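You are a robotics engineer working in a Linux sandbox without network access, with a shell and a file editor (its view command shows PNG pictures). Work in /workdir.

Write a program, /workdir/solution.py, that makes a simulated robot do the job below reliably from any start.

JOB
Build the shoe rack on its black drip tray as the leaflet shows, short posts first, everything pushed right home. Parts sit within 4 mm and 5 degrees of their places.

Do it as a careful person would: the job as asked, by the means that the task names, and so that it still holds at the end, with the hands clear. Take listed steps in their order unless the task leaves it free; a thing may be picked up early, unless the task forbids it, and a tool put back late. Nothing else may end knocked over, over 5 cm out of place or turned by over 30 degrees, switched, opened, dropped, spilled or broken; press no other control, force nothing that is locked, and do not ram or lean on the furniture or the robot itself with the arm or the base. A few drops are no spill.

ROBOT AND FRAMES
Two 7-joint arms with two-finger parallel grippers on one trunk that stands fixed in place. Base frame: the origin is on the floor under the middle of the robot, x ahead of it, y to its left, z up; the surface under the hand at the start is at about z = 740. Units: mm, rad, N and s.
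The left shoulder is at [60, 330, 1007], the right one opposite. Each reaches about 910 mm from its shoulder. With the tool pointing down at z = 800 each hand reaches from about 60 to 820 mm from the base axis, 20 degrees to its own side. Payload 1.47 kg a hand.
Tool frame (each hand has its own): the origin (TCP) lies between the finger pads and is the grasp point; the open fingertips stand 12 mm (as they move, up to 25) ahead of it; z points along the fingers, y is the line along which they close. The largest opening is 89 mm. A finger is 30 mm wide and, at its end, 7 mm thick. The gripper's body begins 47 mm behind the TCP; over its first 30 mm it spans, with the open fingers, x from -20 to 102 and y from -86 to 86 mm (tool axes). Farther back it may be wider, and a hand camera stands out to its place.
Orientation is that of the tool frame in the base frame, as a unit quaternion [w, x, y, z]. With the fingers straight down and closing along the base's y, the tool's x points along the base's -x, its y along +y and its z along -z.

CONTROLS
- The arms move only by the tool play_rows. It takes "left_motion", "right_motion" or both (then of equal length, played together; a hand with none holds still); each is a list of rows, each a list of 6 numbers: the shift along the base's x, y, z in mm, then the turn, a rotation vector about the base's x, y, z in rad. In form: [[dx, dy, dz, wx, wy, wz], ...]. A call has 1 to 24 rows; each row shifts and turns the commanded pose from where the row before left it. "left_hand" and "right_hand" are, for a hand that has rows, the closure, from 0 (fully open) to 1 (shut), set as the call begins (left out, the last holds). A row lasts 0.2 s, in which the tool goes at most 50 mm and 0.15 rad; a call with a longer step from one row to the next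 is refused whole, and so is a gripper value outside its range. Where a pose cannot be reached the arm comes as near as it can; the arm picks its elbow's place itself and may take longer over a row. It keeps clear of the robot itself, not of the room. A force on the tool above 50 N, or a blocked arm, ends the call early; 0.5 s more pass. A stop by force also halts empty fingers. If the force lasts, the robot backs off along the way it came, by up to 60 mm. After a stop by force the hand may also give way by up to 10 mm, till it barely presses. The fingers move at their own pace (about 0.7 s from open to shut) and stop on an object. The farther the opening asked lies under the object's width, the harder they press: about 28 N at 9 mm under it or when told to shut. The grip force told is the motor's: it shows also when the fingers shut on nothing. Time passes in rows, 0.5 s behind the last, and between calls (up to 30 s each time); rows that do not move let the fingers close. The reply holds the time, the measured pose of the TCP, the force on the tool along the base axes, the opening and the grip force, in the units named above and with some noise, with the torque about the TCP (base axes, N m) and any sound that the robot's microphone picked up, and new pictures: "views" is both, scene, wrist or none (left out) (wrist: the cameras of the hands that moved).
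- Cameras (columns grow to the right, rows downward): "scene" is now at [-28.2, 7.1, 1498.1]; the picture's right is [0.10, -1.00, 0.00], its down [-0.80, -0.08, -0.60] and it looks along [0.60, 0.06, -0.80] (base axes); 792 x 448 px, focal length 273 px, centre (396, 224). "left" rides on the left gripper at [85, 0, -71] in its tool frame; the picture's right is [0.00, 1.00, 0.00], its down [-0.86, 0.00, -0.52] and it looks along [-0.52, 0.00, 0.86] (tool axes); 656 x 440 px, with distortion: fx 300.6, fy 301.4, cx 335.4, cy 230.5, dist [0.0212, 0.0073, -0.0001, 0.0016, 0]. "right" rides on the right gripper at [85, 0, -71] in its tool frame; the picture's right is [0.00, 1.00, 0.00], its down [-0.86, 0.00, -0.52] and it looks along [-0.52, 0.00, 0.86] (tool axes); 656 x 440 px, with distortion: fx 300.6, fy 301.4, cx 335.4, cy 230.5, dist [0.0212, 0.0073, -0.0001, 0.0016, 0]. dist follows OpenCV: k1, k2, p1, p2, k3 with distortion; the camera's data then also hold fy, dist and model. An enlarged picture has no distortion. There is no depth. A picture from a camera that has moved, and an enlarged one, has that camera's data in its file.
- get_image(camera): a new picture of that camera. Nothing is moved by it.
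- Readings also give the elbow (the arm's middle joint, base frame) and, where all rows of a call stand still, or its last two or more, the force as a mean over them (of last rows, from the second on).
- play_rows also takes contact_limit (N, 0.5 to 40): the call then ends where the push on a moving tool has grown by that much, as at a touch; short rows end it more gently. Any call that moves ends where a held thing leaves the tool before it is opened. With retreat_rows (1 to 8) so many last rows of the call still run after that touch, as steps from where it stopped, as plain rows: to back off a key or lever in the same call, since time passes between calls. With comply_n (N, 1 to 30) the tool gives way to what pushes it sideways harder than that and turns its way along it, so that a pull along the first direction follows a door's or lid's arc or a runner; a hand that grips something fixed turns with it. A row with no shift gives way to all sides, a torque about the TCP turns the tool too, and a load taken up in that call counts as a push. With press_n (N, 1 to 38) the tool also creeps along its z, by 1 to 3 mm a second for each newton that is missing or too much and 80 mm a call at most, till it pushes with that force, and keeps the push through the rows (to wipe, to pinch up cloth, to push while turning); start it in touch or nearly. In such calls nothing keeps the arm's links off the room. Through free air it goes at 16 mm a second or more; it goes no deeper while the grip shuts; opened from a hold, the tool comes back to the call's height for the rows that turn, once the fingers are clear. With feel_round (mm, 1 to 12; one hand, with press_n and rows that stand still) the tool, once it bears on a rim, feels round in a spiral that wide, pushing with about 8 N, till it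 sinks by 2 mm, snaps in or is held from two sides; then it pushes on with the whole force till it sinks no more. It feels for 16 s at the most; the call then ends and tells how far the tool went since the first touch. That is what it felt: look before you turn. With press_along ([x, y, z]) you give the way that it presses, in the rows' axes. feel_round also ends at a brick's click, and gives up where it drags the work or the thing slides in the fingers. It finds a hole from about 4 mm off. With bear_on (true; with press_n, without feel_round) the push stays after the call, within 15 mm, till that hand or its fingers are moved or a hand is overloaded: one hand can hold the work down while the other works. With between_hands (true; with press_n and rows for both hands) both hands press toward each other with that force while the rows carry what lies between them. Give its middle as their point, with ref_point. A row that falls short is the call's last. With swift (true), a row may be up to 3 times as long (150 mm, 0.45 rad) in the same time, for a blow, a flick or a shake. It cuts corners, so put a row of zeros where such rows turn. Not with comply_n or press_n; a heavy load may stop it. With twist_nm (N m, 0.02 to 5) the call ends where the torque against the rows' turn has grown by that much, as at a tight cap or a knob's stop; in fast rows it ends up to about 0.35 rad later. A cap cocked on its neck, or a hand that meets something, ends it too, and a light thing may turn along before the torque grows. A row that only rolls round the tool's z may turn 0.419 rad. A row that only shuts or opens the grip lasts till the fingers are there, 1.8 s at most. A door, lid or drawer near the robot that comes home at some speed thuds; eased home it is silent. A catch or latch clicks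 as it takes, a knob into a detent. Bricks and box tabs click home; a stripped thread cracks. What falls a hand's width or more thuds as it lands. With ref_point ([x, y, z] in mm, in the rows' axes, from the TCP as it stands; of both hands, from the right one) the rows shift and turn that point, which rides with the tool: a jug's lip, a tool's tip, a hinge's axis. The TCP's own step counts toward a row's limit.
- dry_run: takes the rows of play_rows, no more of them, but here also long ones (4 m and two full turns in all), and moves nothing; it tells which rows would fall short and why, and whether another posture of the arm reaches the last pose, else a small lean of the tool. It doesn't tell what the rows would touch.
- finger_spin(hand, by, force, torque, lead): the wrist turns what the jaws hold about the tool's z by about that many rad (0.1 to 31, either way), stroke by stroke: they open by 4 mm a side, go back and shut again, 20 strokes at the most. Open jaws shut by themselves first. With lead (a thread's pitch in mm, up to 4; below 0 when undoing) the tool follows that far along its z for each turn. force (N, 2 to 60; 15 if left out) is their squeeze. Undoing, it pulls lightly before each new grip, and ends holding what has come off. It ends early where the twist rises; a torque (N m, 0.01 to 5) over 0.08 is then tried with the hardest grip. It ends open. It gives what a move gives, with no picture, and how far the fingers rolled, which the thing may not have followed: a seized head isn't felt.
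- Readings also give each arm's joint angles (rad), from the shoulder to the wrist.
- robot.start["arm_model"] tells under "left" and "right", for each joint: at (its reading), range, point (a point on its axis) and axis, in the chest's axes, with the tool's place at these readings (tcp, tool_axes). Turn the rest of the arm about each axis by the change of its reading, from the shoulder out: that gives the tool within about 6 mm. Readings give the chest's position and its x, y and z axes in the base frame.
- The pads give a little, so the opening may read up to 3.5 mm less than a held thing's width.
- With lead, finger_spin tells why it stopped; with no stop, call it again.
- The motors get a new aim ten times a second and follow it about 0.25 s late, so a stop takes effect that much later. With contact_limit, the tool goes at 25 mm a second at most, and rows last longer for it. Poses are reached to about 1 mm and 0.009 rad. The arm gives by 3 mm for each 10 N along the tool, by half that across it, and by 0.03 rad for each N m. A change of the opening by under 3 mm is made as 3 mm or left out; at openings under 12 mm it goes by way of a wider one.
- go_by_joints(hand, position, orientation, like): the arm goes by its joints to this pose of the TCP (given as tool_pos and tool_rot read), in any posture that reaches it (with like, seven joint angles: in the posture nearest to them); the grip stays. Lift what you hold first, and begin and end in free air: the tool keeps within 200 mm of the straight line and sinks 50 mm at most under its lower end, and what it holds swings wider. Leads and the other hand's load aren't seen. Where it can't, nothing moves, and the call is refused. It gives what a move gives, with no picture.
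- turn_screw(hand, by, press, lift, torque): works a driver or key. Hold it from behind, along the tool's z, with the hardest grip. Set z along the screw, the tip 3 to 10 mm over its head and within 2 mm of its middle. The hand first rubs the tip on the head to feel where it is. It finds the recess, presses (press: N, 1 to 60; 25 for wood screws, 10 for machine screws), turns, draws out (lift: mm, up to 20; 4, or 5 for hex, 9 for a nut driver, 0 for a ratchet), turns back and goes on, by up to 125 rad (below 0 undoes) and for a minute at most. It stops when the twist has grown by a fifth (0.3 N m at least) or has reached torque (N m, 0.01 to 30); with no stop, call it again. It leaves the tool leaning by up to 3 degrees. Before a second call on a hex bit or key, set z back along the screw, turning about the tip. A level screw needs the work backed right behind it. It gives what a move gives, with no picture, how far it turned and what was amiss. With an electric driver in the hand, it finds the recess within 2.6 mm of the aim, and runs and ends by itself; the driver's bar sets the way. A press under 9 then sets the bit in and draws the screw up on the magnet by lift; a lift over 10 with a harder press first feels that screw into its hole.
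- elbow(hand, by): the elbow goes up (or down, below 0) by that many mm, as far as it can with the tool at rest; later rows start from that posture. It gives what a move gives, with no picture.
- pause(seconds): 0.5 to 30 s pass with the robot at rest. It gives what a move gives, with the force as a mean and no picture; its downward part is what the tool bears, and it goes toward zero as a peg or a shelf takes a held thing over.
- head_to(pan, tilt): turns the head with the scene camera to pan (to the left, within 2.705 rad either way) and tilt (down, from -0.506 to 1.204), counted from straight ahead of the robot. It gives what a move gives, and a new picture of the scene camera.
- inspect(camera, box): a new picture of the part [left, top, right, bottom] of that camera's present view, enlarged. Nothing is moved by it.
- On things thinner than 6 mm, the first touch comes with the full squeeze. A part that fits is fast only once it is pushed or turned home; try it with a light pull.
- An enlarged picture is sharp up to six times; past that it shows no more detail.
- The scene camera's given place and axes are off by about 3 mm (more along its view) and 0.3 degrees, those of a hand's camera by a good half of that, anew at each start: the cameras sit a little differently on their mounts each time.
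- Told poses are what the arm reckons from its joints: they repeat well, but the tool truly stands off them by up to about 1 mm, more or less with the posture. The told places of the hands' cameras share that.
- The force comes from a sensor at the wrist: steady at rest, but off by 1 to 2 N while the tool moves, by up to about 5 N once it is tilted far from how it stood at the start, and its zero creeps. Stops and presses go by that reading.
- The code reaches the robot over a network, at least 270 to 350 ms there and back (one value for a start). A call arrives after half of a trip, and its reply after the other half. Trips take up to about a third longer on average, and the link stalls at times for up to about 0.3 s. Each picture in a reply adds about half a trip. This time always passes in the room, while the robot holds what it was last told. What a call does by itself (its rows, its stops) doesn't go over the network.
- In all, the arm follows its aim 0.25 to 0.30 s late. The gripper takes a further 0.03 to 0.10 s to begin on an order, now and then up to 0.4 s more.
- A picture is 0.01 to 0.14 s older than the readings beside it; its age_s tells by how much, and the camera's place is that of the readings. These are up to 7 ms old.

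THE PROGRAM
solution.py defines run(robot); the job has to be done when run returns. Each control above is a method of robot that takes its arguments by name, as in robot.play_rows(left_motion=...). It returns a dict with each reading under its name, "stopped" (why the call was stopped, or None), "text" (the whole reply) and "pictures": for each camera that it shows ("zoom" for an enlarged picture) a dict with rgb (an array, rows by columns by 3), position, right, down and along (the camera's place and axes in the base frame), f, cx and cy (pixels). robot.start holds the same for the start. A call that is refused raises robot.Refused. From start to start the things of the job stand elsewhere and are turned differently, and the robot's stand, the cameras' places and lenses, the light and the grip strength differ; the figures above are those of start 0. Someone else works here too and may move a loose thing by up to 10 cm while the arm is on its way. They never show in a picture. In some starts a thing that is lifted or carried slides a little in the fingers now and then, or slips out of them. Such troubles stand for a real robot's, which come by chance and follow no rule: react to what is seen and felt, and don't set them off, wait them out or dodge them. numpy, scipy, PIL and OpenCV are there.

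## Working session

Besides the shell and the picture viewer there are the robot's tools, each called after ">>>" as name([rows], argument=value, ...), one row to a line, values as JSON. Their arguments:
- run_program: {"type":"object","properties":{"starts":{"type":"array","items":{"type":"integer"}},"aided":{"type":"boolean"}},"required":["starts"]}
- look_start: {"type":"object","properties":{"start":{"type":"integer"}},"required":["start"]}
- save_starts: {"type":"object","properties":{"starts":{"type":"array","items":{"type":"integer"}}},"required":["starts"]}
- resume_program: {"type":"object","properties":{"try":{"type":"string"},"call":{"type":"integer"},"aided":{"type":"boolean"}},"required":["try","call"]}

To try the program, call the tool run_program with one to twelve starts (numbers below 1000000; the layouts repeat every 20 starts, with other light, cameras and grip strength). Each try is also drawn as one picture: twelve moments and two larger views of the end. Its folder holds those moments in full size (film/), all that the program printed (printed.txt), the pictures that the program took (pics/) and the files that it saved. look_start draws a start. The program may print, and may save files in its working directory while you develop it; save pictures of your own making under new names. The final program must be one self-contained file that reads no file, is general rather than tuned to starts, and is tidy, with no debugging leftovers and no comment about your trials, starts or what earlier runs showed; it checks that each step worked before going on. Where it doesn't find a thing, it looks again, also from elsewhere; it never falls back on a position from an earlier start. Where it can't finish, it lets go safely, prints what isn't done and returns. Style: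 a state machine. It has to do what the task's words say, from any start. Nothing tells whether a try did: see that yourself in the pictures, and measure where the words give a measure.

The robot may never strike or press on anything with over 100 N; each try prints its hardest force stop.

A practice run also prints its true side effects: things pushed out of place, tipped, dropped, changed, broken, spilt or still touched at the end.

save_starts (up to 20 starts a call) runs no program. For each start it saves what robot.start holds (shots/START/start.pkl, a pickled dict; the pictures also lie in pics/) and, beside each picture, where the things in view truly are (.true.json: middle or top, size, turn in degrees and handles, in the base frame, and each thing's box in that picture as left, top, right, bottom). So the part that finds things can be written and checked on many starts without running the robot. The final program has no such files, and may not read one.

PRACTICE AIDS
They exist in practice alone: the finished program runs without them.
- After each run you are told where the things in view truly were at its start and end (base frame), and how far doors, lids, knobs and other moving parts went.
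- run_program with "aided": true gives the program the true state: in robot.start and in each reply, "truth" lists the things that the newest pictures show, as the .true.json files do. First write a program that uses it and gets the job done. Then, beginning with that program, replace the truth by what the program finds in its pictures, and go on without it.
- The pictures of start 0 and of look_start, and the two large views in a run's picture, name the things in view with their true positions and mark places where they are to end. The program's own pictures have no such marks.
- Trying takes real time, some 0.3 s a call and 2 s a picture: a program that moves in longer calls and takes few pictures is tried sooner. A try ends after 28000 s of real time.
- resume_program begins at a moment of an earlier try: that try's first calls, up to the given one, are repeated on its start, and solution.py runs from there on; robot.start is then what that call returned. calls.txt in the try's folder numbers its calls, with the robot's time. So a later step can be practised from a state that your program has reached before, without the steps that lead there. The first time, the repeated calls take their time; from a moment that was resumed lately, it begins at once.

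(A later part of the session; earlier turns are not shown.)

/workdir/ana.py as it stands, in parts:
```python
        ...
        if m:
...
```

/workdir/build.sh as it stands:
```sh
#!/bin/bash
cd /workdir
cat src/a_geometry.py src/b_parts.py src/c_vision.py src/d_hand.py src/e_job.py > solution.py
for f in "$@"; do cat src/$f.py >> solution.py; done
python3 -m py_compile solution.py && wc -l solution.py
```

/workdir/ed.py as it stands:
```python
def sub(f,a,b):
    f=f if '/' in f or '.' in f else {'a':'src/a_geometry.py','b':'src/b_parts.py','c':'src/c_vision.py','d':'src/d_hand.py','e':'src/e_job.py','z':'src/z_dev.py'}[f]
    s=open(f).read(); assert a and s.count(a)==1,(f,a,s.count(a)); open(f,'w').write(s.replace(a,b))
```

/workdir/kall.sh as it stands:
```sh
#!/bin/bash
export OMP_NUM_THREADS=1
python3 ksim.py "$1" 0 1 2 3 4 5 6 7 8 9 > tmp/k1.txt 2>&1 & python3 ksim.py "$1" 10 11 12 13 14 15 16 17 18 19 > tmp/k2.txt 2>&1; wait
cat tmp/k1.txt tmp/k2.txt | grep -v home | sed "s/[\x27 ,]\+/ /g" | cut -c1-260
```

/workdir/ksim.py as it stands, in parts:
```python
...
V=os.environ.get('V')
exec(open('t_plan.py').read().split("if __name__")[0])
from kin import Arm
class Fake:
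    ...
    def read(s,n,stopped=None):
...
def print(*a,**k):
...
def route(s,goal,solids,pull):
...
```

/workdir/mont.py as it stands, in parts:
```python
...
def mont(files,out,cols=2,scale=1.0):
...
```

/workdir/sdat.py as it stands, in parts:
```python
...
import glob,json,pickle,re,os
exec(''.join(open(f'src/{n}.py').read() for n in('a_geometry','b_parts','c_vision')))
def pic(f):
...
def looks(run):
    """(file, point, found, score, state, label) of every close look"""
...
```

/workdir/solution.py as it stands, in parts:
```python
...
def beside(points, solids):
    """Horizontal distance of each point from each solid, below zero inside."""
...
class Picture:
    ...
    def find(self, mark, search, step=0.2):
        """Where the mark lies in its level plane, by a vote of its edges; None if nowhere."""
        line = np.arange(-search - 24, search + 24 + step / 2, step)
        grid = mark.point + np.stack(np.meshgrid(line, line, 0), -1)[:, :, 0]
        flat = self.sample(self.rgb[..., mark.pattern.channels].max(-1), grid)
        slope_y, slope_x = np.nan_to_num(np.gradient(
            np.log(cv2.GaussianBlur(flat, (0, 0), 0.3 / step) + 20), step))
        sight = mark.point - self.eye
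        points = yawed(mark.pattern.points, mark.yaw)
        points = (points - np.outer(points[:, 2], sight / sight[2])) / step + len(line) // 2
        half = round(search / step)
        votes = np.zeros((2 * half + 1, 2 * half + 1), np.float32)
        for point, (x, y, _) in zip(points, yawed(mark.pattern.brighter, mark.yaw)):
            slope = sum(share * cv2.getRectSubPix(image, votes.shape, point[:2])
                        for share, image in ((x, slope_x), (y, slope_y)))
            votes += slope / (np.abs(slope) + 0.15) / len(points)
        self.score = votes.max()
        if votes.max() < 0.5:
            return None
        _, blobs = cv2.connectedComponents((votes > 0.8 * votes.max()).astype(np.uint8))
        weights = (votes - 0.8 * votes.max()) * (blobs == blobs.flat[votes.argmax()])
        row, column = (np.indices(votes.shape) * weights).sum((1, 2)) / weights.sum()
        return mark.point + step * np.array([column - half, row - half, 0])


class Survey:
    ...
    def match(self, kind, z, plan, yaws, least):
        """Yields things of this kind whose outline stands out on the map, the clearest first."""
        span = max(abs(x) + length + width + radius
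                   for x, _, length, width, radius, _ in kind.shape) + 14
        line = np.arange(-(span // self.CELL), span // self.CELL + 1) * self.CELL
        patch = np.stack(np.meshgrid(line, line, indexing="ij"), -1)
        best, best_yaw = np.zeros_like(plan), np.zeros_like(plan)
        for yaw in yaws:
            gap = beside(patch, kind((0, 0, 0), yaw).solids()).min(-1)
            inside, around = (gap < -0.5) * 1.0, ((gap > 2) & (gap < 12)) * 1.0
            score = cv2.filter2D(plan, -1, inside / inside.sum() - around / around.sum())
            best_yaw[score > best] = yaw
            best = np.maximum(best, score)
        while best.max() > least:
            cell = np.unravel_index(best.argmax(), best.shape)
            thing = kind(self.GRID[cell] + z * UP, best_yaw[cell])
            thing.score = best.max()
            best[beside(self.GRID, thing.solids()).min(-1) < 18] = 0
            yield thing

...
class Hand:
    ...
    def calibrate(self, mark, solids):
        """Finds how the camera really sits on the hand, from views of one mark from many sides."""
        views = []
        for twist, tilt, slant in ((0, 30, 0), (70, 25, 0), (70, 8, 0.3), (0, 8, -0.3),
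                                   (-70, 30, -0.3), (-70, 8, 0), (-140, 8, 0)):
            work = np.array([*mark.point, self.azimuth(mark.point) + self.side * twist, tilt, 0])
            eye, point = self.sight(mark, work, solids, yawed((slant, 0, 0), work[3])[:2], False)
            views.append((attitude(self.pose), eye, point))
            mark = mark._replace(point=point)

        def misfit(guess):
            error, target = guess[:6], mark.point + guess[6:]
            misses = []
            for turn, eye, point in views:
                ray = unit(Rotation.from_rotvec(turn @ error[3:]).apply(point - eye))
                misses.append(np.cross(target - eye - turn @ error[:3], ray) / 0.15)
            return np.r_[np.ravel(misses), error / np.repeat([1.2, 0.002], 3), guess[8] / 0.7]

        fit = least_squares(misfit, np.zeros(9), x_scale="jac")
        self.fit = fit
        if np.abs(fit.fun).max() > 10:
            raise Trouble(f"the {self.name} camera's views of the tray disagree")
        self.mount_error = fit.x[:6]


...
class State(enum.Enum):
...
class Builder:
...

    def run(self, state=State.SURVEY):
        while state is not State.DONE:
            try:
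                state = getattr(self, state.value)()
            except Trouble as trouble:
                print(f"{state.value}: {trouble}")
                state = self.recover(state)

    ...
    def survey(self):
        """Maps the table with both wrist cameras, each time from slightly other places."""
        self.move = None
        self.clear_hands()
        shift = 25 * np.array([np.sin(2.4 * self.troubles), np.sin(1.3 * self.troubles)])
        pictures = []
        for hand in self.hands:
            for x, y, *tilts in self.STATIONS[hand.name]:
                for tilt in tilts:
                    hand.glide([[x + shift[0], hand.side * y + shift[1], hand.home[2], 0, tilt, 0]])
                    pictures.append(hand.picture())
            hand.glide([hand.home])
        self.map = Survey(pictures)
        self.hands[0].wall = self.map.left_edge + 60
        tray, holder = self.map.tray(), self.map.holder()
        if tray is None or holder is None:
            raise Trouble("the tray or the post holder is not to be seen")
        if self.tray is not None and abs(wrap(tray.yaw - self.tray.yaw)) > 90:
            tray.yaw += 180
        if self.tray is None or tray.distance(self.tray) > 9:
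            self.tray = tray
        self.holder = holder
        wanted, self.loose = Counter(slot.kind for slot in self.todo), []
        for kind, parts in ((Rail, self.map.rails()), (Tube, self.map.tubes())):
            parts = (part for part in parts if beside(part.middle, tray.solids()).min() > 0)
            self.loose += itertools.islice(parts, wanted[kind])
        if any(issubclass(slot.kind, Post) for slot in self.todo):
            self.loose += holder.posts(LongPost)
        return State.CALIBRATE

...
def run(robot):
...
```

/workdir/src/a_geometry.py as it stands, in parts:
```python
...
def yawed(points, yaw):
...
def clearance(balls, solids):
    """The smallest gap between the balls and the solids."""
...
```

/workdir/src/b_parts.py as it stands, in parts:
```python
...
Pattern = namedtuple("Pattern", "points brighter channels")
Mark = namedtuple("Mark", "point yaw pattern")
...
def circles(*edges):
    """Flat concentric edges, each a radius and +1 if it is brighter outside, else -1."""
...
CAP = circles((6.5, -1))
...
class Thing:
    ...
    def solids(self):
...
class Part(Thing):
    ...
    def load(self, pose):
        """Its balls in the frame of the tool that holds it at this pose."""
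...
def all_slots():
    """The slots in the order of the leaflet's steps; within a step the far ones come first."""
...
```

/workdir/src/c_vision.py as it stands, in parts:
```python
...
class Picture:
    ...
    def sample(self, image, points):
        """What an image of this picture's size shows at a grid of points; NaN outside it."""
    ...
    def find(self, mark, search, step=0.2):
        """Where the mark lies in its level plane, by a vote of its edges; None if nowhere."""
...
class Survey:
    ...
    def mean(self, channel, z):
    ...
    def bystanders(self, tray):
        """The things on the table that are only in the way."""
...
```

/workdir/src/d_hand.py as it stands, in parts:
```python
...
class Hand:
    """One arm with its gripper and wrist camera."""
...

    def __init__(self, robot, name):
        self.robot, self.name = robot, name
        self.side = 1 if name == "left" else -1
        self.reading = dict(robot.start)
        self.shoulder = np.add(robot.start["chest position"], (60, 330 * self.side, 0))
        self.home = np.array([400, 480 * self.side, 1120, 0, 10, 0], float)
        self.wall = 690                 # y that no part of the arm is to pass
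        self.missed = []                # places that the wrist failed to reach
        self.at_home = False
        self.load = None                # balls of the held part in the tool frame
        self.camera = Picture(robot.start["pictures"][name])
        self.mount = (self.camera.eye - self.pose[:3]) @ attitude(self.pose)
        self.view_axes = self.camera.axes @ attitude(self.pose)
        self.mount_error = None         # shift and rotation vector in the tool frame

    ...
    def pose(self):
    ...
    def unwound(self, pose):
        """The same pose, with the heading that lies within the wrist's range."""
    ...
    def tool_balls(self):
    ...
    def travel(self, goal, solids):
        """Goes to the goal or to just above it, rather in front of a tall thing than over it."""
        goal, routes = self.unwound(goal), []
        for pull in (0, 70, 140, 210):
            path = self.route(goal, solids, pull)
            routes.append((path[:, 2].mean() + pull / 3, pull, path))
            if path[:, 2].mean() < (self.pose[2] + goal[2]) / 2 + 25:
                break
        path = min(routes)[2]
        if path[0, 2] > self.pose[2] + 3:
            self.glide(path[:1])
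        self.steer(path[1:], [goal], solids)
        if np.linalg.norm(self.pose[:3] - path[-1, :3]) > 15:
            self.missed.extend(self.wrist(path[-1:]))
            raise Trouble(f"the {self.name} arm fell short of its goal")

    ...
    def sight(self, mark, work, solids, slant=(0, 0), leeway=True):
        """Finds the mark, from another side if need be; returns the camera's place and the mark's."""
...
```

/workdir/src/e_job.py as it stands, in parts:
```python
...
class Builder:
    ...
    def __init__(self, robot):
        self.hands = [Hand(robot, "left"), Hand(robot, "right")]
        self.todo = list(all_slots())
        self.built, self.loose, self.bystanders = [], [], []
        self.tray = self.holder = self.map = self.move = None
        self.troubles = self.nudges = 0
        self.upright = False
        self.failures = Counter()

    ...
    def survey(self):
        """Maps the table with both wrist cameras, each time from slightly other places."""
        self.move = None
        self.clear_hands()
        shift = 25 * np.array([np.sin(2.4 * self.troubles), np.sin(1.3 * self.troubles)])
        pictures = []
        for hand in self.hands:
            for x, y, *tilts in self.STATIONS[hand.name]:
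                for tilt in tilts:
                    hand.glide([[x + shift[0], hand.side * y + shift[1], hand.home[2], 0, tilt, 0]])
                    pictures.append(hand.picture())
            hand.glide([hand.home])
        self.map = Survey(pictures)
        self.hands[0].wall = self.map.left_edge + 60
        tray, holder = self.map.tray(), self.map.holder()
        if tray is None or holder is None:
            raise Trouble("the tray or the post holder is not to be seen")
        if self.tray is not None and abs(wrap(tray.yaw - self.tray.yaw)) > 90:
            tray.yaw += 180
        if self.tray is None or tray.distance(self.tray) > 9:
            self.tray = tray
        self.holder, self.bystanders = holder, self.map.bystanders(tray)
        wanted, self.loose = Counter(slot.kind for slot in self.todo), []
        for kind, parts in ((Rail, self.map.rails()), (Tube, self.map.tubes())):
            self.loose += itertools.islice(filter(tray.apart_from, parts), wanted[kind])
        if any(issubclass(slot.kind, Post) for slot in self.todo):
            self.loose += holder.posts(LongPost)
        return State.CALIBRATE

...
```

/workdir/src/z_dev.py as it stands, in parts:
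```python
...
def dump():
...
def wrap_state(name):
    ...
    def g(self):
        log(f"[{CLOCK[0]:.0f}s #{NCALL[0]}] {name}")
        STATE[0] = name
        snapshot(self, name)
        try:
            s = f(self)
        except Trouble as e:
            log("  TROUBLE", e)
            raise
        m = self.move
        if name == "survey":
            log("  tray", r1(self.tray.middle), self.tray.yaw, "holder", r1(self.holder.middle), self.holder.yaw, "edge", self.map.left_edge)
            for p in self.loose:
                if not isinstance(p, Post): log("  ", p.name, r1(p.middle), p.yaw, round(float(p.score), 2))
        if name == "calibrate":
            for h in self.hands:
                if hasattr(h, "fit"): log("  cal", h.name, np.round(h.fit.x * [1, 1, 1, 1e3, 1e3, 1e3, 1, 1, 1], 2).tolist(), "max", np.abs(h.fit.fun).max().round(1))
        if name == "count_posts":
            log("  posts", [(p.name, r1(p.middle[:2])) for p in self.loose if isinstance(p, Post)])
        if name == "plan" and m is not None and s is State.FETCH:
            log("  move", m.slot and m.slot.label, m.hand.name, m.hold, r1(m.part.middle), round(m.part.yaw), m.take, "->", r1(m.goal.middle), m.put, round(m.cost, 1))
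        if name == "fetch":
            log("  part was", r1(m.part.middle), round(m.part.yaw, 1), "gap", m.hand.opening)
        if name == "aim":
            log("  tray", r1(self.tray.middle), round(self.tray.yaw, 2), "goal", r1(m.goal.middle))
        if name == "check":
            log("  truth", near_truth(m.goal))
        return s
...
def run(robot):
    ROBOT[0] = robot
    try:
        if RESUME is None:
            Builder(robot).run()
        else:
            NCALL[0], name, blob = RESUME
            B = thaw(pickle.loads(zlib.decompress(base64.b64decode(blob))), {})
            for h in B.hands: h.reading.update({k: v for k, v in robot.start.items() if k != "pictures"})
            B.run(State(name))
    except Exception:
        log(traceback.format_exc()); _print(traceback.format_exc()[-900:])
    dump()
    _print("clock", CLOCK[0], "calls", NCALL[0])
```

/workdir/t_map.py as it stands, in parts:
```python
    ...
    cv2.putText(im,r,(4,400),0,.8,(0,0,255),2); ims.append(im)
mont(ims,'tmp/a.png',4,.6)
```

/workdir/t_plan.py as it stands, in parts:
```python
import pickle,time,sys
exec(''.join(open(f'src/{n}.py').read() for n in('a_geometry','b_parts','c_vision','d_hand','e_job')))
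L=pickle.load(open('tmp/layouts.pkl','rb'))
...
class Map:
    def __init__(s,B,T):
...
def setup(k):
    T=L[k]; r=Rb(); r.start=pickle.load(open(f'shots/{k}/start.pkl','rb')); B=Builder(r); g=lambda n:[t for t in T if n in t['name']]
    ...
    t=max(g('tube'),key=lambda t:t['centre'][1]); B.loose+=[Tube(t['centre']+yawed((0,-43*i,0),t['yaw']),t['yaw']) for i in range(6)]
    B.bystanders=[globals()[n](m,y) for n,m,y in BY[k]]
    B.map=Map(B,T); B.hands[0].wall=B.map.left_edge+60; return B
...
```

```bash
cd /workdir; python3 - <<'E'
from ed import sub
sub('d','''        """Goes to the goal or to just above it, rather in front of a tall thing than over it."""
        goal, routes = self.unwound(goal), []
        for pull in (0, 70, 140, 210):
            path = self.route(goal, solids, pull)
            routes.append((path[:, 2].mean() + pull / 3, pull, path))
            if path[:, 2].mean() < (self.pose[2] + goal[2]) / 2 + 25:
                break
        path = min(routes)[2]
''','''        """Goes to the goal or to just above it, rather in front of a bystander than over it."""
        goal = self.unwound(goal)
        for pull in (0, 40, 80, 130, 200):
            path = self.route(goal, solids, pull)
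            body = self.body(path[3:-3], self.tool_balls())
            if all(clearance(body, thing.solids()) > self.MARGIN + 8 for thing in self.bystanders):
                break
''')
sub('d','''        self.missed = []  ''','''        self.bystanders = []
        self.missed = []  ''')
sub('e','''        self.holder, self.bystanders = holder, self.map.bystanders(tray)
''','''        self.holder = holder
        self.bystanders[:] = self.map.bystanders(tray)
''')
sub('e','''        self.hands = [Hand(robot, "left"), Hand(robot, "right")]
        self.todo = list(all_slots())
        self.built, self.loose, self.bystanders = [], [], []
''','''        self.todo = list(all_slots())
        self.built, self.loose, self.bystanders = [], [], []
        self.hands = [Hand(robot, name, self.bystanders) for name in ("left", "right")]
''')
sub('d','''    def __init__(self, robot, name):
        self.robot, self.name = robot, name
''','''    def __init__(self, robot, name, bystanders):
        self.robot, self.name, self.bystanders = robot, name, bystanders
''')
sub('d','''        self.bystanders = []
''','')
sub('t_plan.py','B.bystanders=[','B.bystanders[:]=[')
sub('z','''            for h in B.hands: h.reading.update''','''            for h in B.hands: h.bystanders = B.bystanders
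            for h in B.hands: h.reading.update''')
sub('z','''            for p in self.loose:
''','''            for p in self.loose + self.bystanders:
''')
E
(time ./kall.sh -) > tmp/kall.txt 2>&1 &
cat > t_cap.py <<'E'
from sdat import *
D=[]
for r in sorted(os.listdir('runs')):
    if int(r[:3])<16: continue
    for e in looks(r):
        if e['point'][2] in (810,814,890,968) and e['state']!='count_posts':
            p=pic(e['file']); d=p.eye-e['point']; e['slant']=np.hypot(*d[:2])/d[2]; e['axis']=np.degrees(np.arccos(-p.axes[2][2])); e['h']=d[2]; e.pop('truth'); D.append(e)
pickle.dump(D,open('tmp/caps.pkl','wb'))
S=np.array([e['score'] for e in D]); print(len(D),np.histogram(S,[0,.3,.4,.5,.55,.6,.65,.7,.8,1])[0])
for e in sorted(D,key=lambda e:e['score'])[:24]: print(e['file'][5:],e['state'],e['point'][2],e['score'],round(e['slant'],2),round(e['axis']),round(e['h']))
E
python3 t_cap.py
```

```text
755 [  2   1   4   1   0   4   4  57 682]
018_start17/pics/232_zoom.png aim 814.0 0.17 0.28 6 157
018_start17/pics/234_zoom.png aim 814.0 0.26 0.29 6 153
018_start16/pics/241_zoom.png aim 814.0 0.38 0.49 16 122
018_start16/pics/317_zoom.png aim 814.0 0.41 0.47 16 145
018_start16/pics/239_zoom.png aim 814.0 0.43 0.43 16 125
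018_start16/pics/319_zoom.png aim 814.0 0.43 0.47 16 145
017_start7/pics/455_zoom.png check 968.0 0.45 0.22 1 133
017_start6/pics/606_zoom.png aim 968.0 0.52 0.36 16 147
016_start18/pics/545_zoom.png aim 968.0 0.61 0.45 31 123
017_start14/pics/241_zoom.png aim 814.0 0.61 0.33 16 147
017_start8/pics/508_zoom.png check 968.0 0.62 0.22 1 132
017_start6/pics/240_zoom.png aim 814.0 0.64 0.38 17 146
017_start10/pics/480_zoom.png check 968.0 0.66 0.22 1 132
018_start16/pics/596_zoom.png check 968.0 0.66 0.18 1 133
018_start16/pics/623_zoom.png check 968.0 0.66 0.21 1 132
016_start7/pics/479_zoom.png check 968.0 0.69 0.17 1 133
017_start7/pics/453_zoom.png check 968.0 0.7 0.19 1 132
017_start8/pics/506_zoom.png check 968.0 0.7 0.18 1 133
016_start4/pics/238_zoom.png aim 814.0 0.71 0.51 43 120
016_start7/pics/477_zoom.png check 968.0 0.71 0.18 1 133
018_start16/pics/132_zoom.png check 814.0 0.71 0.19 1 133
017_start10/pics/153_zoom.png check 814.0 0.72 0.21 1 132
017_start14/pics/429_zoom.png check 968.0 0.72 0.19 1 133
018_start11/pics/468_zoom.png check 968.0 0.72 0.2 1 132
```

```bash
cd /workdir; cat > t_cap2.py <<'E'
from sdat import *
from mont import mont
D=sorted(pickle.load(open('tmp/caps.pkl','rb')),key=lambda e:e['score'])[2:17]
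ims=[]
for e in D:
    p=pic(e['file']); line=np.arange(-14,14.01,.1); g=e['point']+np.stack(np.meshgrid(line,line,0),-1)[:,:,0]
    im=np.nan_to_num(p.sample(p.rgb,g)); im=(255*(im/255)**.6).astype(np.uint8)[:,:,::-1].copy()
    for a in range(0,360,30): cv2.circle(im,(int(140+65*np.cos(np.radians(a))),int(140+65*np.sin(np.radians(a)))),1,(0,0,255),-1)
    cv2.putText(im,f"{e['file'][5:16]} {e['score']}",(2,12),0,.45,(0,0,255),1); ims.append(im)
mont(ims,'tmp/a.png',5,1)
E
python3 t_cap2.py
```

```text
(no output)
```

View /workdir/tmp/a.png

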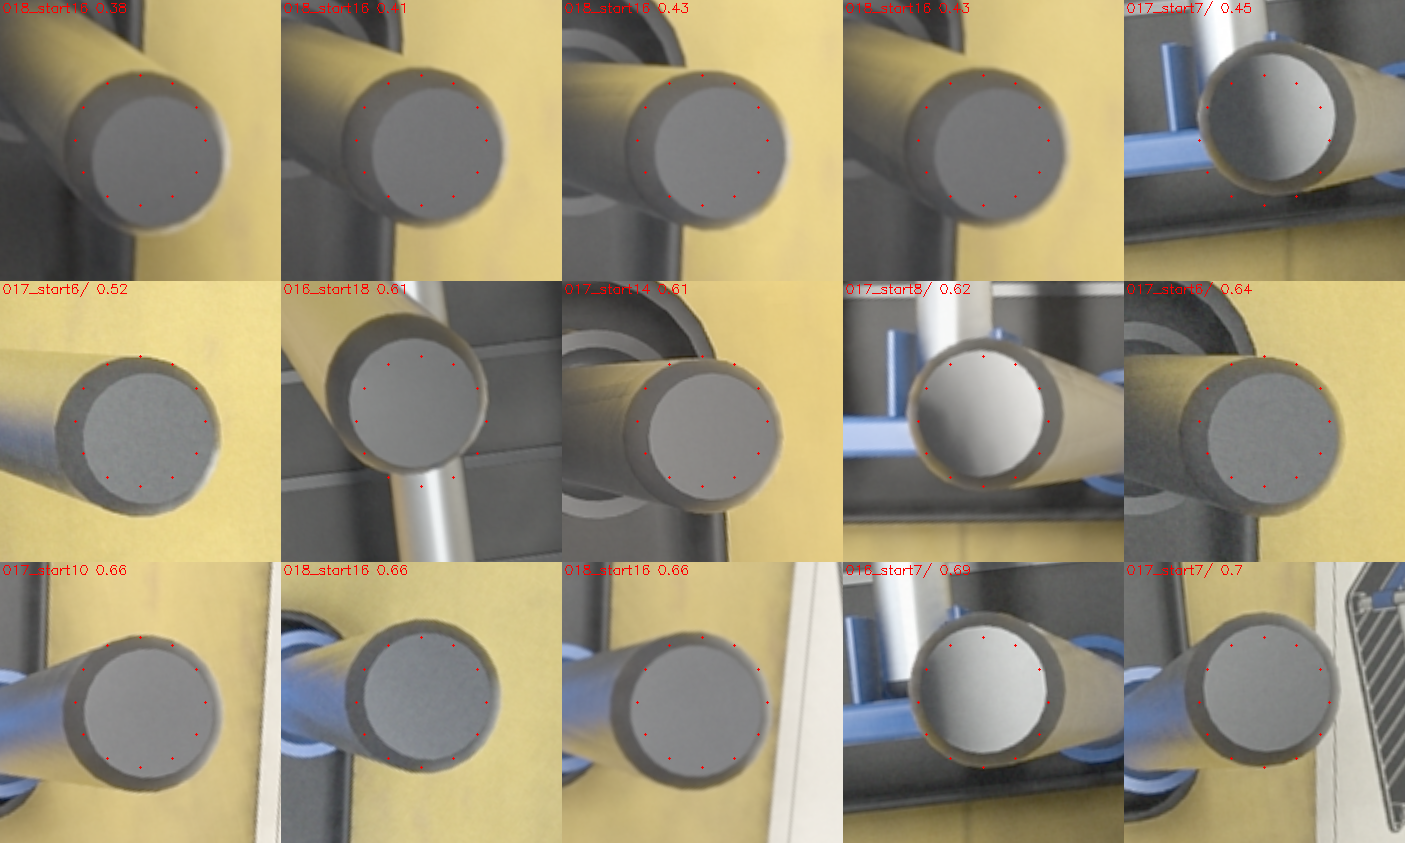

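```bash
cd /workdir; cat tmp/kall.txt; cat > t_cap3.py <<'E'
from sdat import *
import sys
D=sorted(pickle.load(open('tmp/caps.pkl','rb')),key=lambda e:e['score'])
D=[e for e in D if e['slant']>.26]
def variant(p,pt,lim):
    s=pt-p.eye; keep=(CAP.brighter@s)/s[2]<lim
    return Mark(pt,0,Pattern(CAP.points[keep],CAP.brighter[keep],CAP.channels)),keep.sum()
for e in D[:14]+D[14::6]:
    p=pic(e['file']); o=[]; base=None
    for lim in (9,.3,.22,.15):
        m,n=variant(p,e['point'],lim); q=p.find(m,14); sc=p.score
        m,n=variant(p,e['point']+(0,-27,0),lim); p.find(m,14)
        o.append(f"{n}:{sc:.2f}/{p.score:.2f} {None if q is None else (q-e['point'])[:2].round(1).tolist()}")
    print(e['file'][5:16],round(e['slant'],2),*o,sep=' | ')
E
python3 t_cap3.py
```

```text
018_start17 | 0.28 | 48:0.17/0.30 None | 48:0.17/0.30 None | 48:0.19/0.30 None | 48:0.21/0.30 None
018_start17 | 0.29 | 48:0.15/0.25 None | 48:0.15/0.25 None | 48:0.10/0.25 None | 48:0.10/0.25 None
018_start16 | 0.49 | 48:0.39/0.22 None | 37:0.54/0.25 [1.1, 1.8] | 33:0.62/0.27 [1.4, 2.0] | 30:0.66/0.25 [1.5, 2.1]
018_start16 | 0.47 | 48:0.43/0.20 None | 36:0.62/0.27 [1.3, 1.2] | 32:0.69/0.31 [1.4, 1.2] | 29:0.70/0.35 [1.5, 1.2]
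018_start16 | 0.43 | 48:0.45/0.18 None | 35:0.65/0.25 [1.5, 1.1] | 32:0.71/0.28 [1.6, 1.2] | 29:0.72/0.32 [1.6, 1.2]
018_start16 | 0.47 | 48:0.44/0.19 None | 36:0.62/0.26 [1.2, 1.2] | 32:0.68/0.30 [1.4, 1.2] | 29:0.69/0.34 [1.5, 1.3]
017_start6/ | 0.36 | 48:0.55/0.14 [0.5, 1.5] | 38:0.69/0.18 [0.6, 1.6] | 34:0.74/0.19 [0.7, 1.6] | 30:0.74/0.21 [0.7, 1.7]
016_start18 | 0.45 | 48:0.59/0.39 [-1.2, -2.1] | 43:0.76/0.42 [-1.0, -2.0] | 35:0.79/0.48 [-0.9, -1.9] | 31:0.81/0.54 [-0.9, -1.9]
017_start14 | 0.33 | 48:0.55/0.20 [0.5, 1.4] | 38:0.60/0.26 [0.6, 1.5] | 34:0.72/0.29 [0.9, 1.5] | 30:0.75/0.32 [1.0, 1.5]
017_start6/ | 0.38 | 48:0.68/0.17 [0.6, 1.6] | 36:0.75/0.22 [0.7, 1.7] | 32:0.76/0.25 [0.8, 1.7] | 30:0.77/0.26 [0.8, 1.7]
016_start4/ | 0.51 | 48:0.71/0.27 [-1.6, -0.4] | 40:0.77/0.34 [-1.6, -0.5] | 35:0.78/0.38 [-1.6, -0.4] | 31:0.78/0.41 [-1.6, -0.4]
017_start6/ | 0.41 | 48:0.74/0.52 [1.4, 1.7] | 48:0.81/0.52 [1.4, 1.7] | 41:0.82/0.60 [1.4, 1.7] | 34:0.83/0.69 [1.4, 1.7]
016_start5/ | 0.4 | 48:0.75/0.39 [-0.9, -1.1] | 33:0.82/0.36 [-0.9, -1.1] | 31:0.84/0.36 [-1.0, -1.2] | 29:0.85/0.36 [-1.0, -1.2]
017_start10 | 0.34 | 48:0.77/0.06 [0.3, 1.3] | 34:0.78/0.07 [0.3, 1.2] | 31:0.79/0.08 [0.4, 1.2] | 29:0.79/0.08 [0.4, 1.1]
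016_start10 | 0.29 | 48:0.77/0.32 [0.8, 0.5] | 48:0.77/0.32 [0.8, 0.5] | 39:0.81/0.35 [0.9, 0.6] | 33:0.82/0.34 [1.0, 0.6]
017_start9/ | 0.31 | 48:0.74/0.37 [-1.7, 0.9] | 34:0.76/0.49 [-1.7, 0.9] | 31:0.80/0.51 [-1.7, 0.7] | 29:0.82/0.53 [-1.7, 0.5]
017_start6/ | 0.41 | 48:0.80/0.39 [1.4, 1.6] | 48:0.81/0.39 [1.4, 1.5] | 40:0.82/0.39 [1.4, 1.5] | 34:0.83/0.43 [1.4, 1.5]
016_start5/ | 0.36 | 48:0.81/0.22 [-1.4, -0.1] | 38:0.83/0.28 [-1.5, -0.1] | 33:0.84/0.31 [-1.5, -0.1] | 30:0.84/0.34 [-1.5, -0.1]
016_start7/ | 0.36 | 48:0.82/0.38 [0.3, 0.7] | 48:0.83/0.38 [0.3, 0.8] | 48:0.84/0.38 [0.4, 0.8] | 36:0.84/0.41 [0.4, 0.9]
016_start4/ | 0.27 | 48:0.84/0.23 [0.0, 1.4] | 48:0.84/0.23 [0.0, 1.4] | 48:0.84/0.23 [0.0, 1.4] | 43:0.84/0.24 [0.0, 1.3]
016_start18 | 0.33 | 48:0.85/0.29 [1.3, 2.3] | 48:0.85/0.29 [1.3, 2.3] | 48:0.86/0.29 [1.3, 2.3] | 43:0.86/0.28 [1.4, 2.3]
017_start7/ | 0.3 | 48:0.85/0.20 [-0.7, -0.9] | 37:0.85/0.25 [-0.7, -0.9] | 33:0.87/0.26 [-0.7, -0.9] | 29:0.88/0.29 [-0.8, -1.0]
018_start12 | 0.28 | 48:0.85/0.30 [-1.2, -0.0] | 48:0.85/0.30 [-1.2, -0.0] | 48:0.85/0.30 [-1.2, 0.1] | 41:0.86/0.30 [-1.2, 0.1]
016_start3/ | 0.32 | 48:0.86/0.17 [0.0, 1.9] | 34:0.87/0.21 [0.0, 1.9] | 31:0.87/0.23 [0.0, 1.9] | 28:0.88/0.26 [0.0, 1.8]
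016_start7/ | 0.34 | 48:0.86/0.24 [0.2, -0.8] | 34:0.87/0.32 [0.2, -0.8] | 31:0.88/0.32 [0.2, -0.9] | 28:0.88/0.33 [0.2, -0.9]
017_start7/ | 0.32 | 48:0.86/0.24 [0.1, -1.1] | 34:0.86/0.34 [0.1, -1.1] | 31:0.87/0.35 [0.1, -1.1] | 28:0.87/0.34 [0.1, -1.2]
018_start17 | 0.32 | 48:0.86/0.25 [-0.2, 0.0] | 36:0.86/0.25 [-0.2, 0.0] | 32:0.88/0.28 [-0.3, -0.0] | 30:0.88/0.29 [-0.3, -0.0]
016_start13 | 0.3 | 48:0.88/0.28 [0.6, 0.0] | 35:0.88/0.35 [0.6, 0.0] | 31:0.89/0.36 [0.6, -0.0] | 29:0.89/0.35 [0.6, -0.1]
016_start7/ | 0.32 | 48:0.87/0.18 [0.2, -0.8] | 34:0.87/0.22 [0.2, -0.8] | 31:0.88/0.23 [0.2, -0.9] | 29:0.88/0.23 [0.2, -0.9]
017_start12 | 0.31 | 48:0.87/0.44 [-0.5, -1.1] | 48:0.88/0.44 [-0.5, -1.1] | 48:0.88/0.44 [-0.5, -1.1] | 48:0.88/0.44 [-0.5, -1.1]
017_start8/ | 0.3 | 48:0.87/0.23 [-0.3, 0.1] | 35:0.87/0.24 [-0.3, 0.1] | 32:0.88/0.23 [-0.4, 0.1] | 29:0.89/0.26 [-0.4, 0.1]
018_start11 | 0.29 | 48:0.87/0.18 [1.9, 1.3] | 34:0.87/0.22 [1.9, 1.3] | 32:0.87/0.23 [1.9, 1.3] | 29:0.87/0.25 [1.9, 1.3]
018_start17 | 0.28 | 48:0.87/0.28 [-0.2, -0.5] | 48:0.87/0.28 [-0.2, -0.5] | 48:0.88/0.28 [-0.2, -0.5] | 45:0.88/0.27 [-0.2, -0.4]
016_start12 | 0.31 | 48:0.88/0.43 [-0.5, -0.7] | 48:0.88/0.43 [-0.5, -0.7] | 48:0.89/0.43 [-0.5, -0.7] | 48:0.89/0.43 [-0.5, -0.6]
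016_start7/ | 0.32 | 48:0.88/0.23 [0.2, -0.9] | 34:0.88/0.26 [0.2, -0.9] | 31:0.89/0.26 [0.2, -1.0] | 29:0.89/0.25 [0.2, -1.0]
017_start14 | 0.31 | 48:0.87/0.25 [-0.8, 2.1] | 34:0.88/0.34 [-0.8, 2.1] | 31:0.89/0.34 [-0.9, 2.0] | 29:0.89/0.34 [-0.9, 1.9]
017_start9/ | 0.29 | 48:0.86/0.23 [-0.6, 1.6] | 36:0.86/0.24 [-0.6, 1.6] | 32:0.87/0.25 [-0.6, 1.5] | 30:0.88/0.26 [-0.7, 1.4]
018_start11 | 0.28 | 48:0.89/0.37 [1.3, -0.0] | 48:0.89/0.37 [1.3, -0.0] | 48:0.89/0.37 [1.3, 0.0] | 48:0.90/0.37 [1.3, 0.1]
018_start2/ | 0.31 | 48:0.87/0.16 [-1.7, -0.5] | 34:0.88/0.22 [-1.7, -0.5] | 31:0.88/0.23 [-1.7, -0.4] | 29:0.89/0.25 [-1.6, -0.4]
016_start12 | 0.3 | 48:0.89/0.25 [-0.5, -0.7] | 48:0.89/0.25 [-0.5, -0.7] | 48:0.90/0.25 [-0.5, -0.7] | 48:0.90/0.25 [-0.6, -0.7]
018_start0/ | 0.29 | 48:0.89/0.28 [-0.9, 0.5] | 48:0.89/0.28 [-0.9, 0.5] | 48:0.89/0.28 [-0.9, 0.4] | 48:0.89/0.28 [-0.9, 0.5]
```

```bash
cd /workdir; sleep 150; cat tmp/kall.txt; python3 - <<'E'
from ed import sub
sub('b','''# Edges that a camera can pin down: points, the directions in which it gets brighter there, and
# the colour channels that show them best.
Pattern = namedtuple("Pattern", "points brighter channels")
''','''# Edges that a camera can pin down: points, the directions in which it gets brighter there, the
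# colour channels that show them best, and the slant of view from which an edge hides its dark side.
Pattern = namedtuple("Pattern", "points brighter channels hiding_slant", defaults=[np.inf])
''')
sub('b','CAP = circles((6.5, -1))','CAP = circles((6.5, -1))._replace(hiding_slant=0.26)')
sub('c','''        sight = mark.point - self.eye
        points = yawed(mark.pattern.points, mark.yaw)
        points = (points - np.outer(points[:, 2], sight / sight[2])) / step + len(line) // 2
''','''        sight = (mark.point - self.eye) / (mark.point[2] - self.eye[2])
        points, brighter = (yawed(vectors, mark.yaw) for vectors in mark.pattern[:2])
        points = (points - np.outer(points[:, 2], sight)) / step + len(line) // 2
        shown = brighter @ sight < mark.pattern.hiding_slant
''')
sub('c','''zip(points, yawed(mark.pattern.brighter, mark.yaw)):''','''zip(points[shown], brighter[shown]):''')
sub('c','''0.15) / len(points)''','''0.15) / shown.sum()''')
E
cat > t_cap4.py <<'E'
from sdat import *
for e in sorted(pickle.load(open('tmp/caps.pkl','rb')),key=lambda e:e['score'])[:12]:
    p=pic(e['file']); q=p.find(Mark(e['point'],0,CAP),14); print(e['score'],round(float(p.score),2),end=' | ')
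E
python3 t_cap4.py
```

```text
0.17 0.18 | 0.26 0.1 | 0.38 0.58 | 0.41 0.66 | 0.43 0.68 | 0.43 0.65 | 0.45 0.46 | 0.52 0.73 | 0.61 0.78 | 0.61 0.67 | 0.62 0.54 | 0.64 0.76 | 
```

```bash
cd /workdir; for s in 9 12 11 15 16 0 2; do echo "== $s"; awk '/lay_in/{f=1} f{print} /height/{f=0}' runs/018_start$s/log.txt | grep -E "lay_in|height|stop=stopped" | sed -E 's/.*lay_in at .* shift/shift/; s/.*z ([0-9.]+) xy.*F (\[[^]]*\]).*/T\2/; s/ pose off.*/;/; s/, /,/g' | tr -d '\n' | sed 's/;/\n/g' ; done | cut -c1-150; python3 fin.py runs/018_start{9,12,11,15,16,0,2} | grep -o " u[a-z]*:[^ ]*\|^runs[^ ]*" | tr -d '\n' | sed 's/runs/\n/g'; echo; cat tmp/kall.txt
```

```text
== 9
shift [-0.0,-0.0] yaw 0.0 pinch 0.3T[0.0,-0.2,0.9]  height 0.8
shift [-0.0,0.0] yaw -0.0 pinch 0.5  height -0.4
shift [0.0,0.0] yaw 0.0 pinch -0.3T[0.2,2.3,1.0]  height 1.3
shift [-0.3,0.6] yaw 0.1 pinch 4.0  height 0.0
shift [-0.3,0.4] yaw 0.1 pinch 2.5  height 0.1
shift [-0.4,0.8] yaw -0.0 pinch 1.2  height 0.3
== 12
shift [0.2,0.1] yaw -0.0 pinch -0.0  height 0.4
shift [0.0,-0.0] yaw 0.0 pinch 0.6  height 0.6
shift [-0.0,0.1] yaw 0.0 pinch 0.8T[-0.4,1.2,0.1]  height 0.3
shift [-1.2,-0.7] yaw -0.0 pinch 5.0  height -0.6
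shift [-0.9,-0.6] yaw -0.1 pinch 2.8  height -0.3
shift [-0.6,-0.6] yaw -0.0 pinch 2.5  height -0.2
== 11
shift [-0.0,-0.1] yaw 0.0 pinch 0.3T[-0.5,-0.2,0.3]  height 0.4
shift [0.0,0.0] yaw -0.0 pinch 0.2  height -0.3
shift [-0.0,-0.1] yaw -0.0 pinch 0.0T[-1.3,-0.7,0.6]  height 0.1
shift [0.0,0.5] yaw -0.0 pinch 4.6T[-0.1,-0.2,0.4]  height -0.3
shift [0.1,0.4] yaw -0.1 pinch 2.5  height -0.1
shift [0.1,0.2] yaw -0.1 pinch 1.7  height -0.3
== 15
shift [0.0,0.1] yaw 0.0 pinch -0.0  height -0.2
shift [0.0,0.0] yaw -0.0 pinch 0.5T[0.8,-0.9,1.2]  height 0.5
shift [0.1,-0.1] yaw -0.0 pinch 0.3T[0.6,-1.7,1.1]  height -0.7
shift [-2.4,0.9] yaw -0.1 pinch 3.9  height -0.4
shift [-2.4,0.8] yaw -0.0 pinch 2.5  height -0.9
shift [-2.2,1.2] yaw -0.0 pinch 1.1  height -0.6
== 16
shift [-0.1,0.0] yaw -0.0 pinch -0.2  height -0.1
shift [0.0,0.0] yaw -0.0 pinch 0.4  height -0.1
shift [0.0,-0.0] yaw 0.0 pinch -0.4  height -1.1
shift [-0.5,-0.8] yaw 0.0 pinch 5.2T[-0.2,1.4,-0.9]  height 0.1
shift [0.2,-0.6] yaw -0.0 pinch 2.3T[-0.4,0.1,0.7]  height 0.1
shift [0.3,-0.2] yaw -0.0 pinch 1.7T[-0.2,-0.2,0.1]  height -0.6
== 0
shift [-0.1,0.2] yaw -0.1 pinch 0.2  height 0.5
shift [0.0,0.0] yaw -0.1 pinch 0.4T[0.5,0.9,0.8]  height -0.5
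shift [0.0,-0.1] yaw -0.0 pinch 0.0T[-0.1,0.1,0.7]  height -0.2
shift [0.4,1.9] yaw 0.1 pinch 3.4T[0.6,0.2,0.8]  height 0.8
shift [0.4,1.5] yaw -0.0 pinch 2.2  height 0.3
shift [0.4,1.8] yaw 0.1 pinch 1.3T[0.4,0.2,1.0]  height 1.0
== 2
shift [-0.1,-0.1] yaw 0.0 pinch 0.2T[-0.1,-0.9,0.3]  height 1.2
shift [0.0,0.0] yaw 0.0 pinch 0.3T[0.3,-0.3,0.3]  height -0.2
shift [0.1,0.0] yaw 0.0 pinch 0.3T[0.3,-0.6,0.0]  height 1.9
shift [-0.5,0.6] yaw -0.0 pinch 4.2T[0.0,-0.1,-0.1]  height -0.6
shift [-0.6,0.7] yaw -0.0 pinch 2.6  height -0.6
shift [-0.8,1.1] yaw 0.0 pinch 1.2T[-1.7,-0.1,-0.9]  height 0.7
Traceback (most recent call last):
  File "/workdir/fin.py", line 4, in <module>
    SL=list(leaflet())
            ^^^^^^^
NameError: name 'leaflet' is not defined. Did you mean: 'Leaflet'?
```

```bash
cd /workdir; sed -i 's/leaflet()/all_slots()/' fin.py ut.py ana.py jumps.py; python3 fin.py runs/018_start{9,12,11,15,16,0,2} | grep -o " u[a-z]*:[^ ]*\|^runs[^ ]*" | tr -d '\n' | sed 's/runs/\n/g'; echo; sleep 60; cat tmp/kall.txt; cat tmp/k1.txt | wc -l
```

```text
/018_start9 urr:2,-1,0/0 ulr:-1,-2,0/1 uft:0,-1,0/ umt:0,-2,0/ unt:0,-3,0/
/018_start12 urr:0,0,0/0 ulr:2,-1,0/1 umt:1,-1,0/
/018_start11 urr:1,-1,0/0 ulr:0,-1,0/1 uft:0,0,0/ umt:1,-1,0/ unt:1,-2,0/
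/018_start15 urr:0,0,0/0 ulr:1,0,0/0 uft:0,1,0/ unt:1,-1,0/
/018_start16 urr:2,0,0/0 ulr:0,-1,0/1 uft:0,-1,0/ umt:1,-1,0/ unt:1,-2,0/
/018_start0 urr:0,-1,0/0 ulr:2,-1,0/1 uft:1,-1,0/ umt:0,-1,0/ unt:0,-1,0/
/018_start2 urr:-1,2,0/1 ulr:0,0,0/0
0 wall 82(1) lim 0.21( r 2 15) j6 0.63 fore 59 reset 0.3 el 3 dq 0.24 rows 2456 leaf 38( l 5 look ) pulls [] []
1 wall 69(1) lim 0.20( r 1 6) j6 0.15 fore 75 reset 0.2 el 21 dq 0.33 rows 2436 leaf 37( r 0 fake_sight ) pulls [ r0:40/0 ] []
2 wall 111(1) lim 0.20( r 7 8) j6 0.07 fore 39 reset 0.4 el 12 dq 0.38 rows 2482 leaf 53( l 4 look ) pulls [ l4:80/15 ] []
3 wall 69(1) lim 0.19( l 1 13) j6 0.36 fore 78 reset 0.3 el 22 dq 0.31 rows 2419 leaf 78( l 4 look ) pulls [] []
4 wall 78(1) lim 0.23( r 2 15) j6 0.57 fore 68 reset 0.3 el 9 dq 0.26 rows 2477 leaf 123( l 14 rise ) pulls [] []
5 wall 96(1) lim 0.25( l 2 10) j6 0.55 fore 69 reset 0.1 el 2 dq 0.34 rows 2538 leaf 43( l 5 look ) pulls [] [( r 17 13 0.0 [0.0 1.2 1.0 0.4 -0.9 1.2 0.3])]
6 wall 126(1) lim 0.23( r 2 17) j6 0.60 fore 30 reset 0.5 el 9 dq 0.22 rows 2457 leaf 70( l 5 rise ) pulls [] []
7 wall 160(2) lim 0.24( l 2 10) j6 0.14 fore 11 reset 0.5 el 4 dq 0.28 rows 2385 leaf 37( l 5 look ) pulls [] []
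8 wall 75(1) lim 0.33( l 7 13) j6 0.60 fore 73 reset 0.2 el 4 dq 0.26 rows 2453 leaf 36( l 5 look ) pulls [] []
9 wall 109(1) lim 0.21( r 2 6) j6 0.70 fore 66 reset 0.3 el 1 dq 0.27 rows 2270 leaf 70( l 5 look ) pulls [] []
10 wall 69(1) lim 0.31( r 2 17) j6 0.41 fore 71 reset 0.5 el 12 dq 0.28 rows 2548 leaf 40( l 5 rise ) pulls [ l4:80/43 ] []
11 wall 74(1) lim 0.38( r 2 7) j6 0.40 fore 71 reset 0.2 el 12 dq 0.28 rows 2456 leaf 36( l 4 look ) pulls [] []
12 wall 69(1) lim 0.34( r 2 8) j6 -0.00 fore 66 reset 0.3 el 10 dq 0.31 rows 2610 leaf 73( r 4 look ) pulls [] []
13 wall 72(1) lim 0.22( r 2 16) j6 0.13 fore 72 reset 0.4 el 13 dq 0.29 rows 2273 leaf 53( l 4 look ) pulls [ l4:40/19 ] []
14 wall 69(1) lim 0.33( r 2 7) j6 -0.09 fore 69 reset 0.3 el 17 dq 0.31 rows 2438 leaf 65( r 15 rise ) pulls [] []
15 wall 79(1) lim 0.22( r 2 6) j6 0.51 fore 63 reset 0.2 el 7 dq 0.24 rows 2431 leaf 64( l 5 look ) pulls [] []
16 wall 120(1) lim 0.16( r 7 17) j6 0.54 fore 37 reset 0.2 el 6 dq 0.25 rows 2458 leaf 39( l 5 look ) pulls [] []
17 wall 69(1) lim 0.18( r 7 7) j6 0.12 fore 70 reset 0.3 el 27 dq 0.26 rows 2563 leaf 38( l 0 fake_sight ) pulls [ l4:130/160 ] []
18 wall 119(1) lim 0.25( l 2 12) j6 0.55 fore 79 reset 0.3 el 1 dq 0.25 rows 2330 leaf 61( l 5 look ) pulls [] []
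19 wall 69(1) lim 0.16( l 1 14) j6 0.28 fore 68 reset 0.2 el 22 dq 0.26 rows 2421 leaf 41( l 4 look ) pulls [] []

real	4m37.545s
user	8m52.703s
sys	0m0.191s
11
```

```bash
cd /workdir; cat build.sh; python3 - <<'E'
from ed import sub
sub('c','''        self.score = votes.max()
''','')
sub('c','''            thing.score = best.max()
''','')
sub('d','''        self.fit = fit
''','')
sub('e','''    def run(self, state=State.SURVEY):
''','''    def run(self):
        state = State.SURVEY
''')
open('hooks.py','w').write('''# dev only: the sources with the attributes that the logging and the offline tests read
def source(names):
    s=''.join(open(f'src/{n}.py').read() for n in names)
    for a,b in (("        if votes.max() < 0.5:\\n","        self.score = votes.max()\\n        if votes.max() < 0.5:\\n"),
                ("            best[beside(self.GRID","            thing.score = best.max()\\n            best[beside(self.GRID"),
                ("        if np.abs(fit.fun).max()","        self.fit = fit\\n        if np.abs(fit.fun).max()"),
                ("    def run(self):\\n        state = State.SURVEY\\n","    def run(self, state=State.SURVEY):\\n")):
        s=s.replace(a,b)
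    return s
ALL=('a_geometry','b_parts','c_vision','d_hand','e_job')
if __name__=='__main__':
    import sys; open('solution.py','w').write(source(ALL+tuple(sys.argv[1:])))
''')
sub('sdat.py',"exec(''.join(open(f'src/{n}.py').read() for n in('a_geometry','b_parts','c_vision')))","import hooks; exec(hooks.source(hooks.ALL[:3]))")
sub('t_plan.py',"exec(''.join(open(f'src/{n}.py').read() for n in('a_geometry','b_parts','c_vision','d_hand','e_job')))","import hooks; exec(hooks.source(hooks.ALL))")
open('build.sh','w').write('''#!/bin/bash
if [ -n "$1" ]; then python3 hooks.py "$@"; else cat src/{a_geometry,b_parts,c_vision,d_hand,e_job}.py > solution.py; fi
python3 -c "import solution"; wc -l solution.py
''')
E
cat resume.py; ./build.sh; awk 'length>100{print FILENAME":"FNR": "$0}' src/[a-e]_*.py; python3 -m pyflakes solution.py 2>&1 | head
```

```text
#!/bin/bash
cd /workdir
cat src/a_geometry.py src/b_parts.py src/c_vision.py src/d_hand.py src/e_job.py > solution.py
for f in "$@"; do cat src/$f.py >> solution.py; done
python3 -m py_compile solution.py && wc -l solution.py
# usage: resume.py RUN CALL STATE  -> appends the snapshot to solution.py (build with z_dev first)
import sys,pickle
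S=pickle.load(open(f'runs/{sys.argv[1]}/snaps.pkl','rb'))
k=(int(sys.argv[2]),sys.argv[3])
open('solution.py','a').write(f"\nRESUME = {(k[0],k[1],S[k])!r}\n")
1320 solution.py
src/b_parts.py:20:     """The outline of the black cap of a lying tube: against the steel, at its face and its sides."""
src/c_vision.py:137:         pale = np.maximum(self.hull("grey", TABLE + 4) * (black < 0.5), ~self.table * np.float32(0.8))
src/d_hand.py:169:             stopped = self.call("play_rows", **{f"{self.name}_motion": motion}, **options)["stopped"]
src/d_hand.py:196:         """Glides along the path with the elbow set for it and for what follows; in legs if need be."""
src/d_hand.py:225:             level = max(pose[2] + lift_needed(b, solids, self.MARGIN) for pose, b in zip(path, balls))
src/d_hand.py:272:         path = [yawed((circle, 0, 0), yaw) for yaw in range(0, 405, 45)] if circle is not None else []
src/d_hand.py:305:         """Directions in the tool frame in which the camera looks past the fingers and their load."""
src/d_hand.py:311:         return sights[(apart > (balls[:, 3] + 3) / np.linalg.norm(balls[:, :3], axis=1) + 0.12).all(1)]
src/d_hand.py:314:         """A pose with a free, steep view of the point; with leeway its angles may leave the work's."""
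src/d_hand.py:318:             choices += [(work[3] + turn, tilt, 0) for turn in range(-135, 181, 45) for tilt in (15, 30)]
src/d_hand.py:363:         """Finds the mark, from another side if need be; returns the camera's place and the mark's."""
src/e_job.py:336:         if len(move.goal.marks()) > 1 and np.abs(wrap(hand.pose - pose) * [1, 1, 0, 2, 0, 0]).max() > 1.3:
src/e_job.py:368:         for rail in (slot.part(self.tray) for slot in self.built if slot.kind is Rail and slot.sways):
python3.13: No module named pyflakes
```

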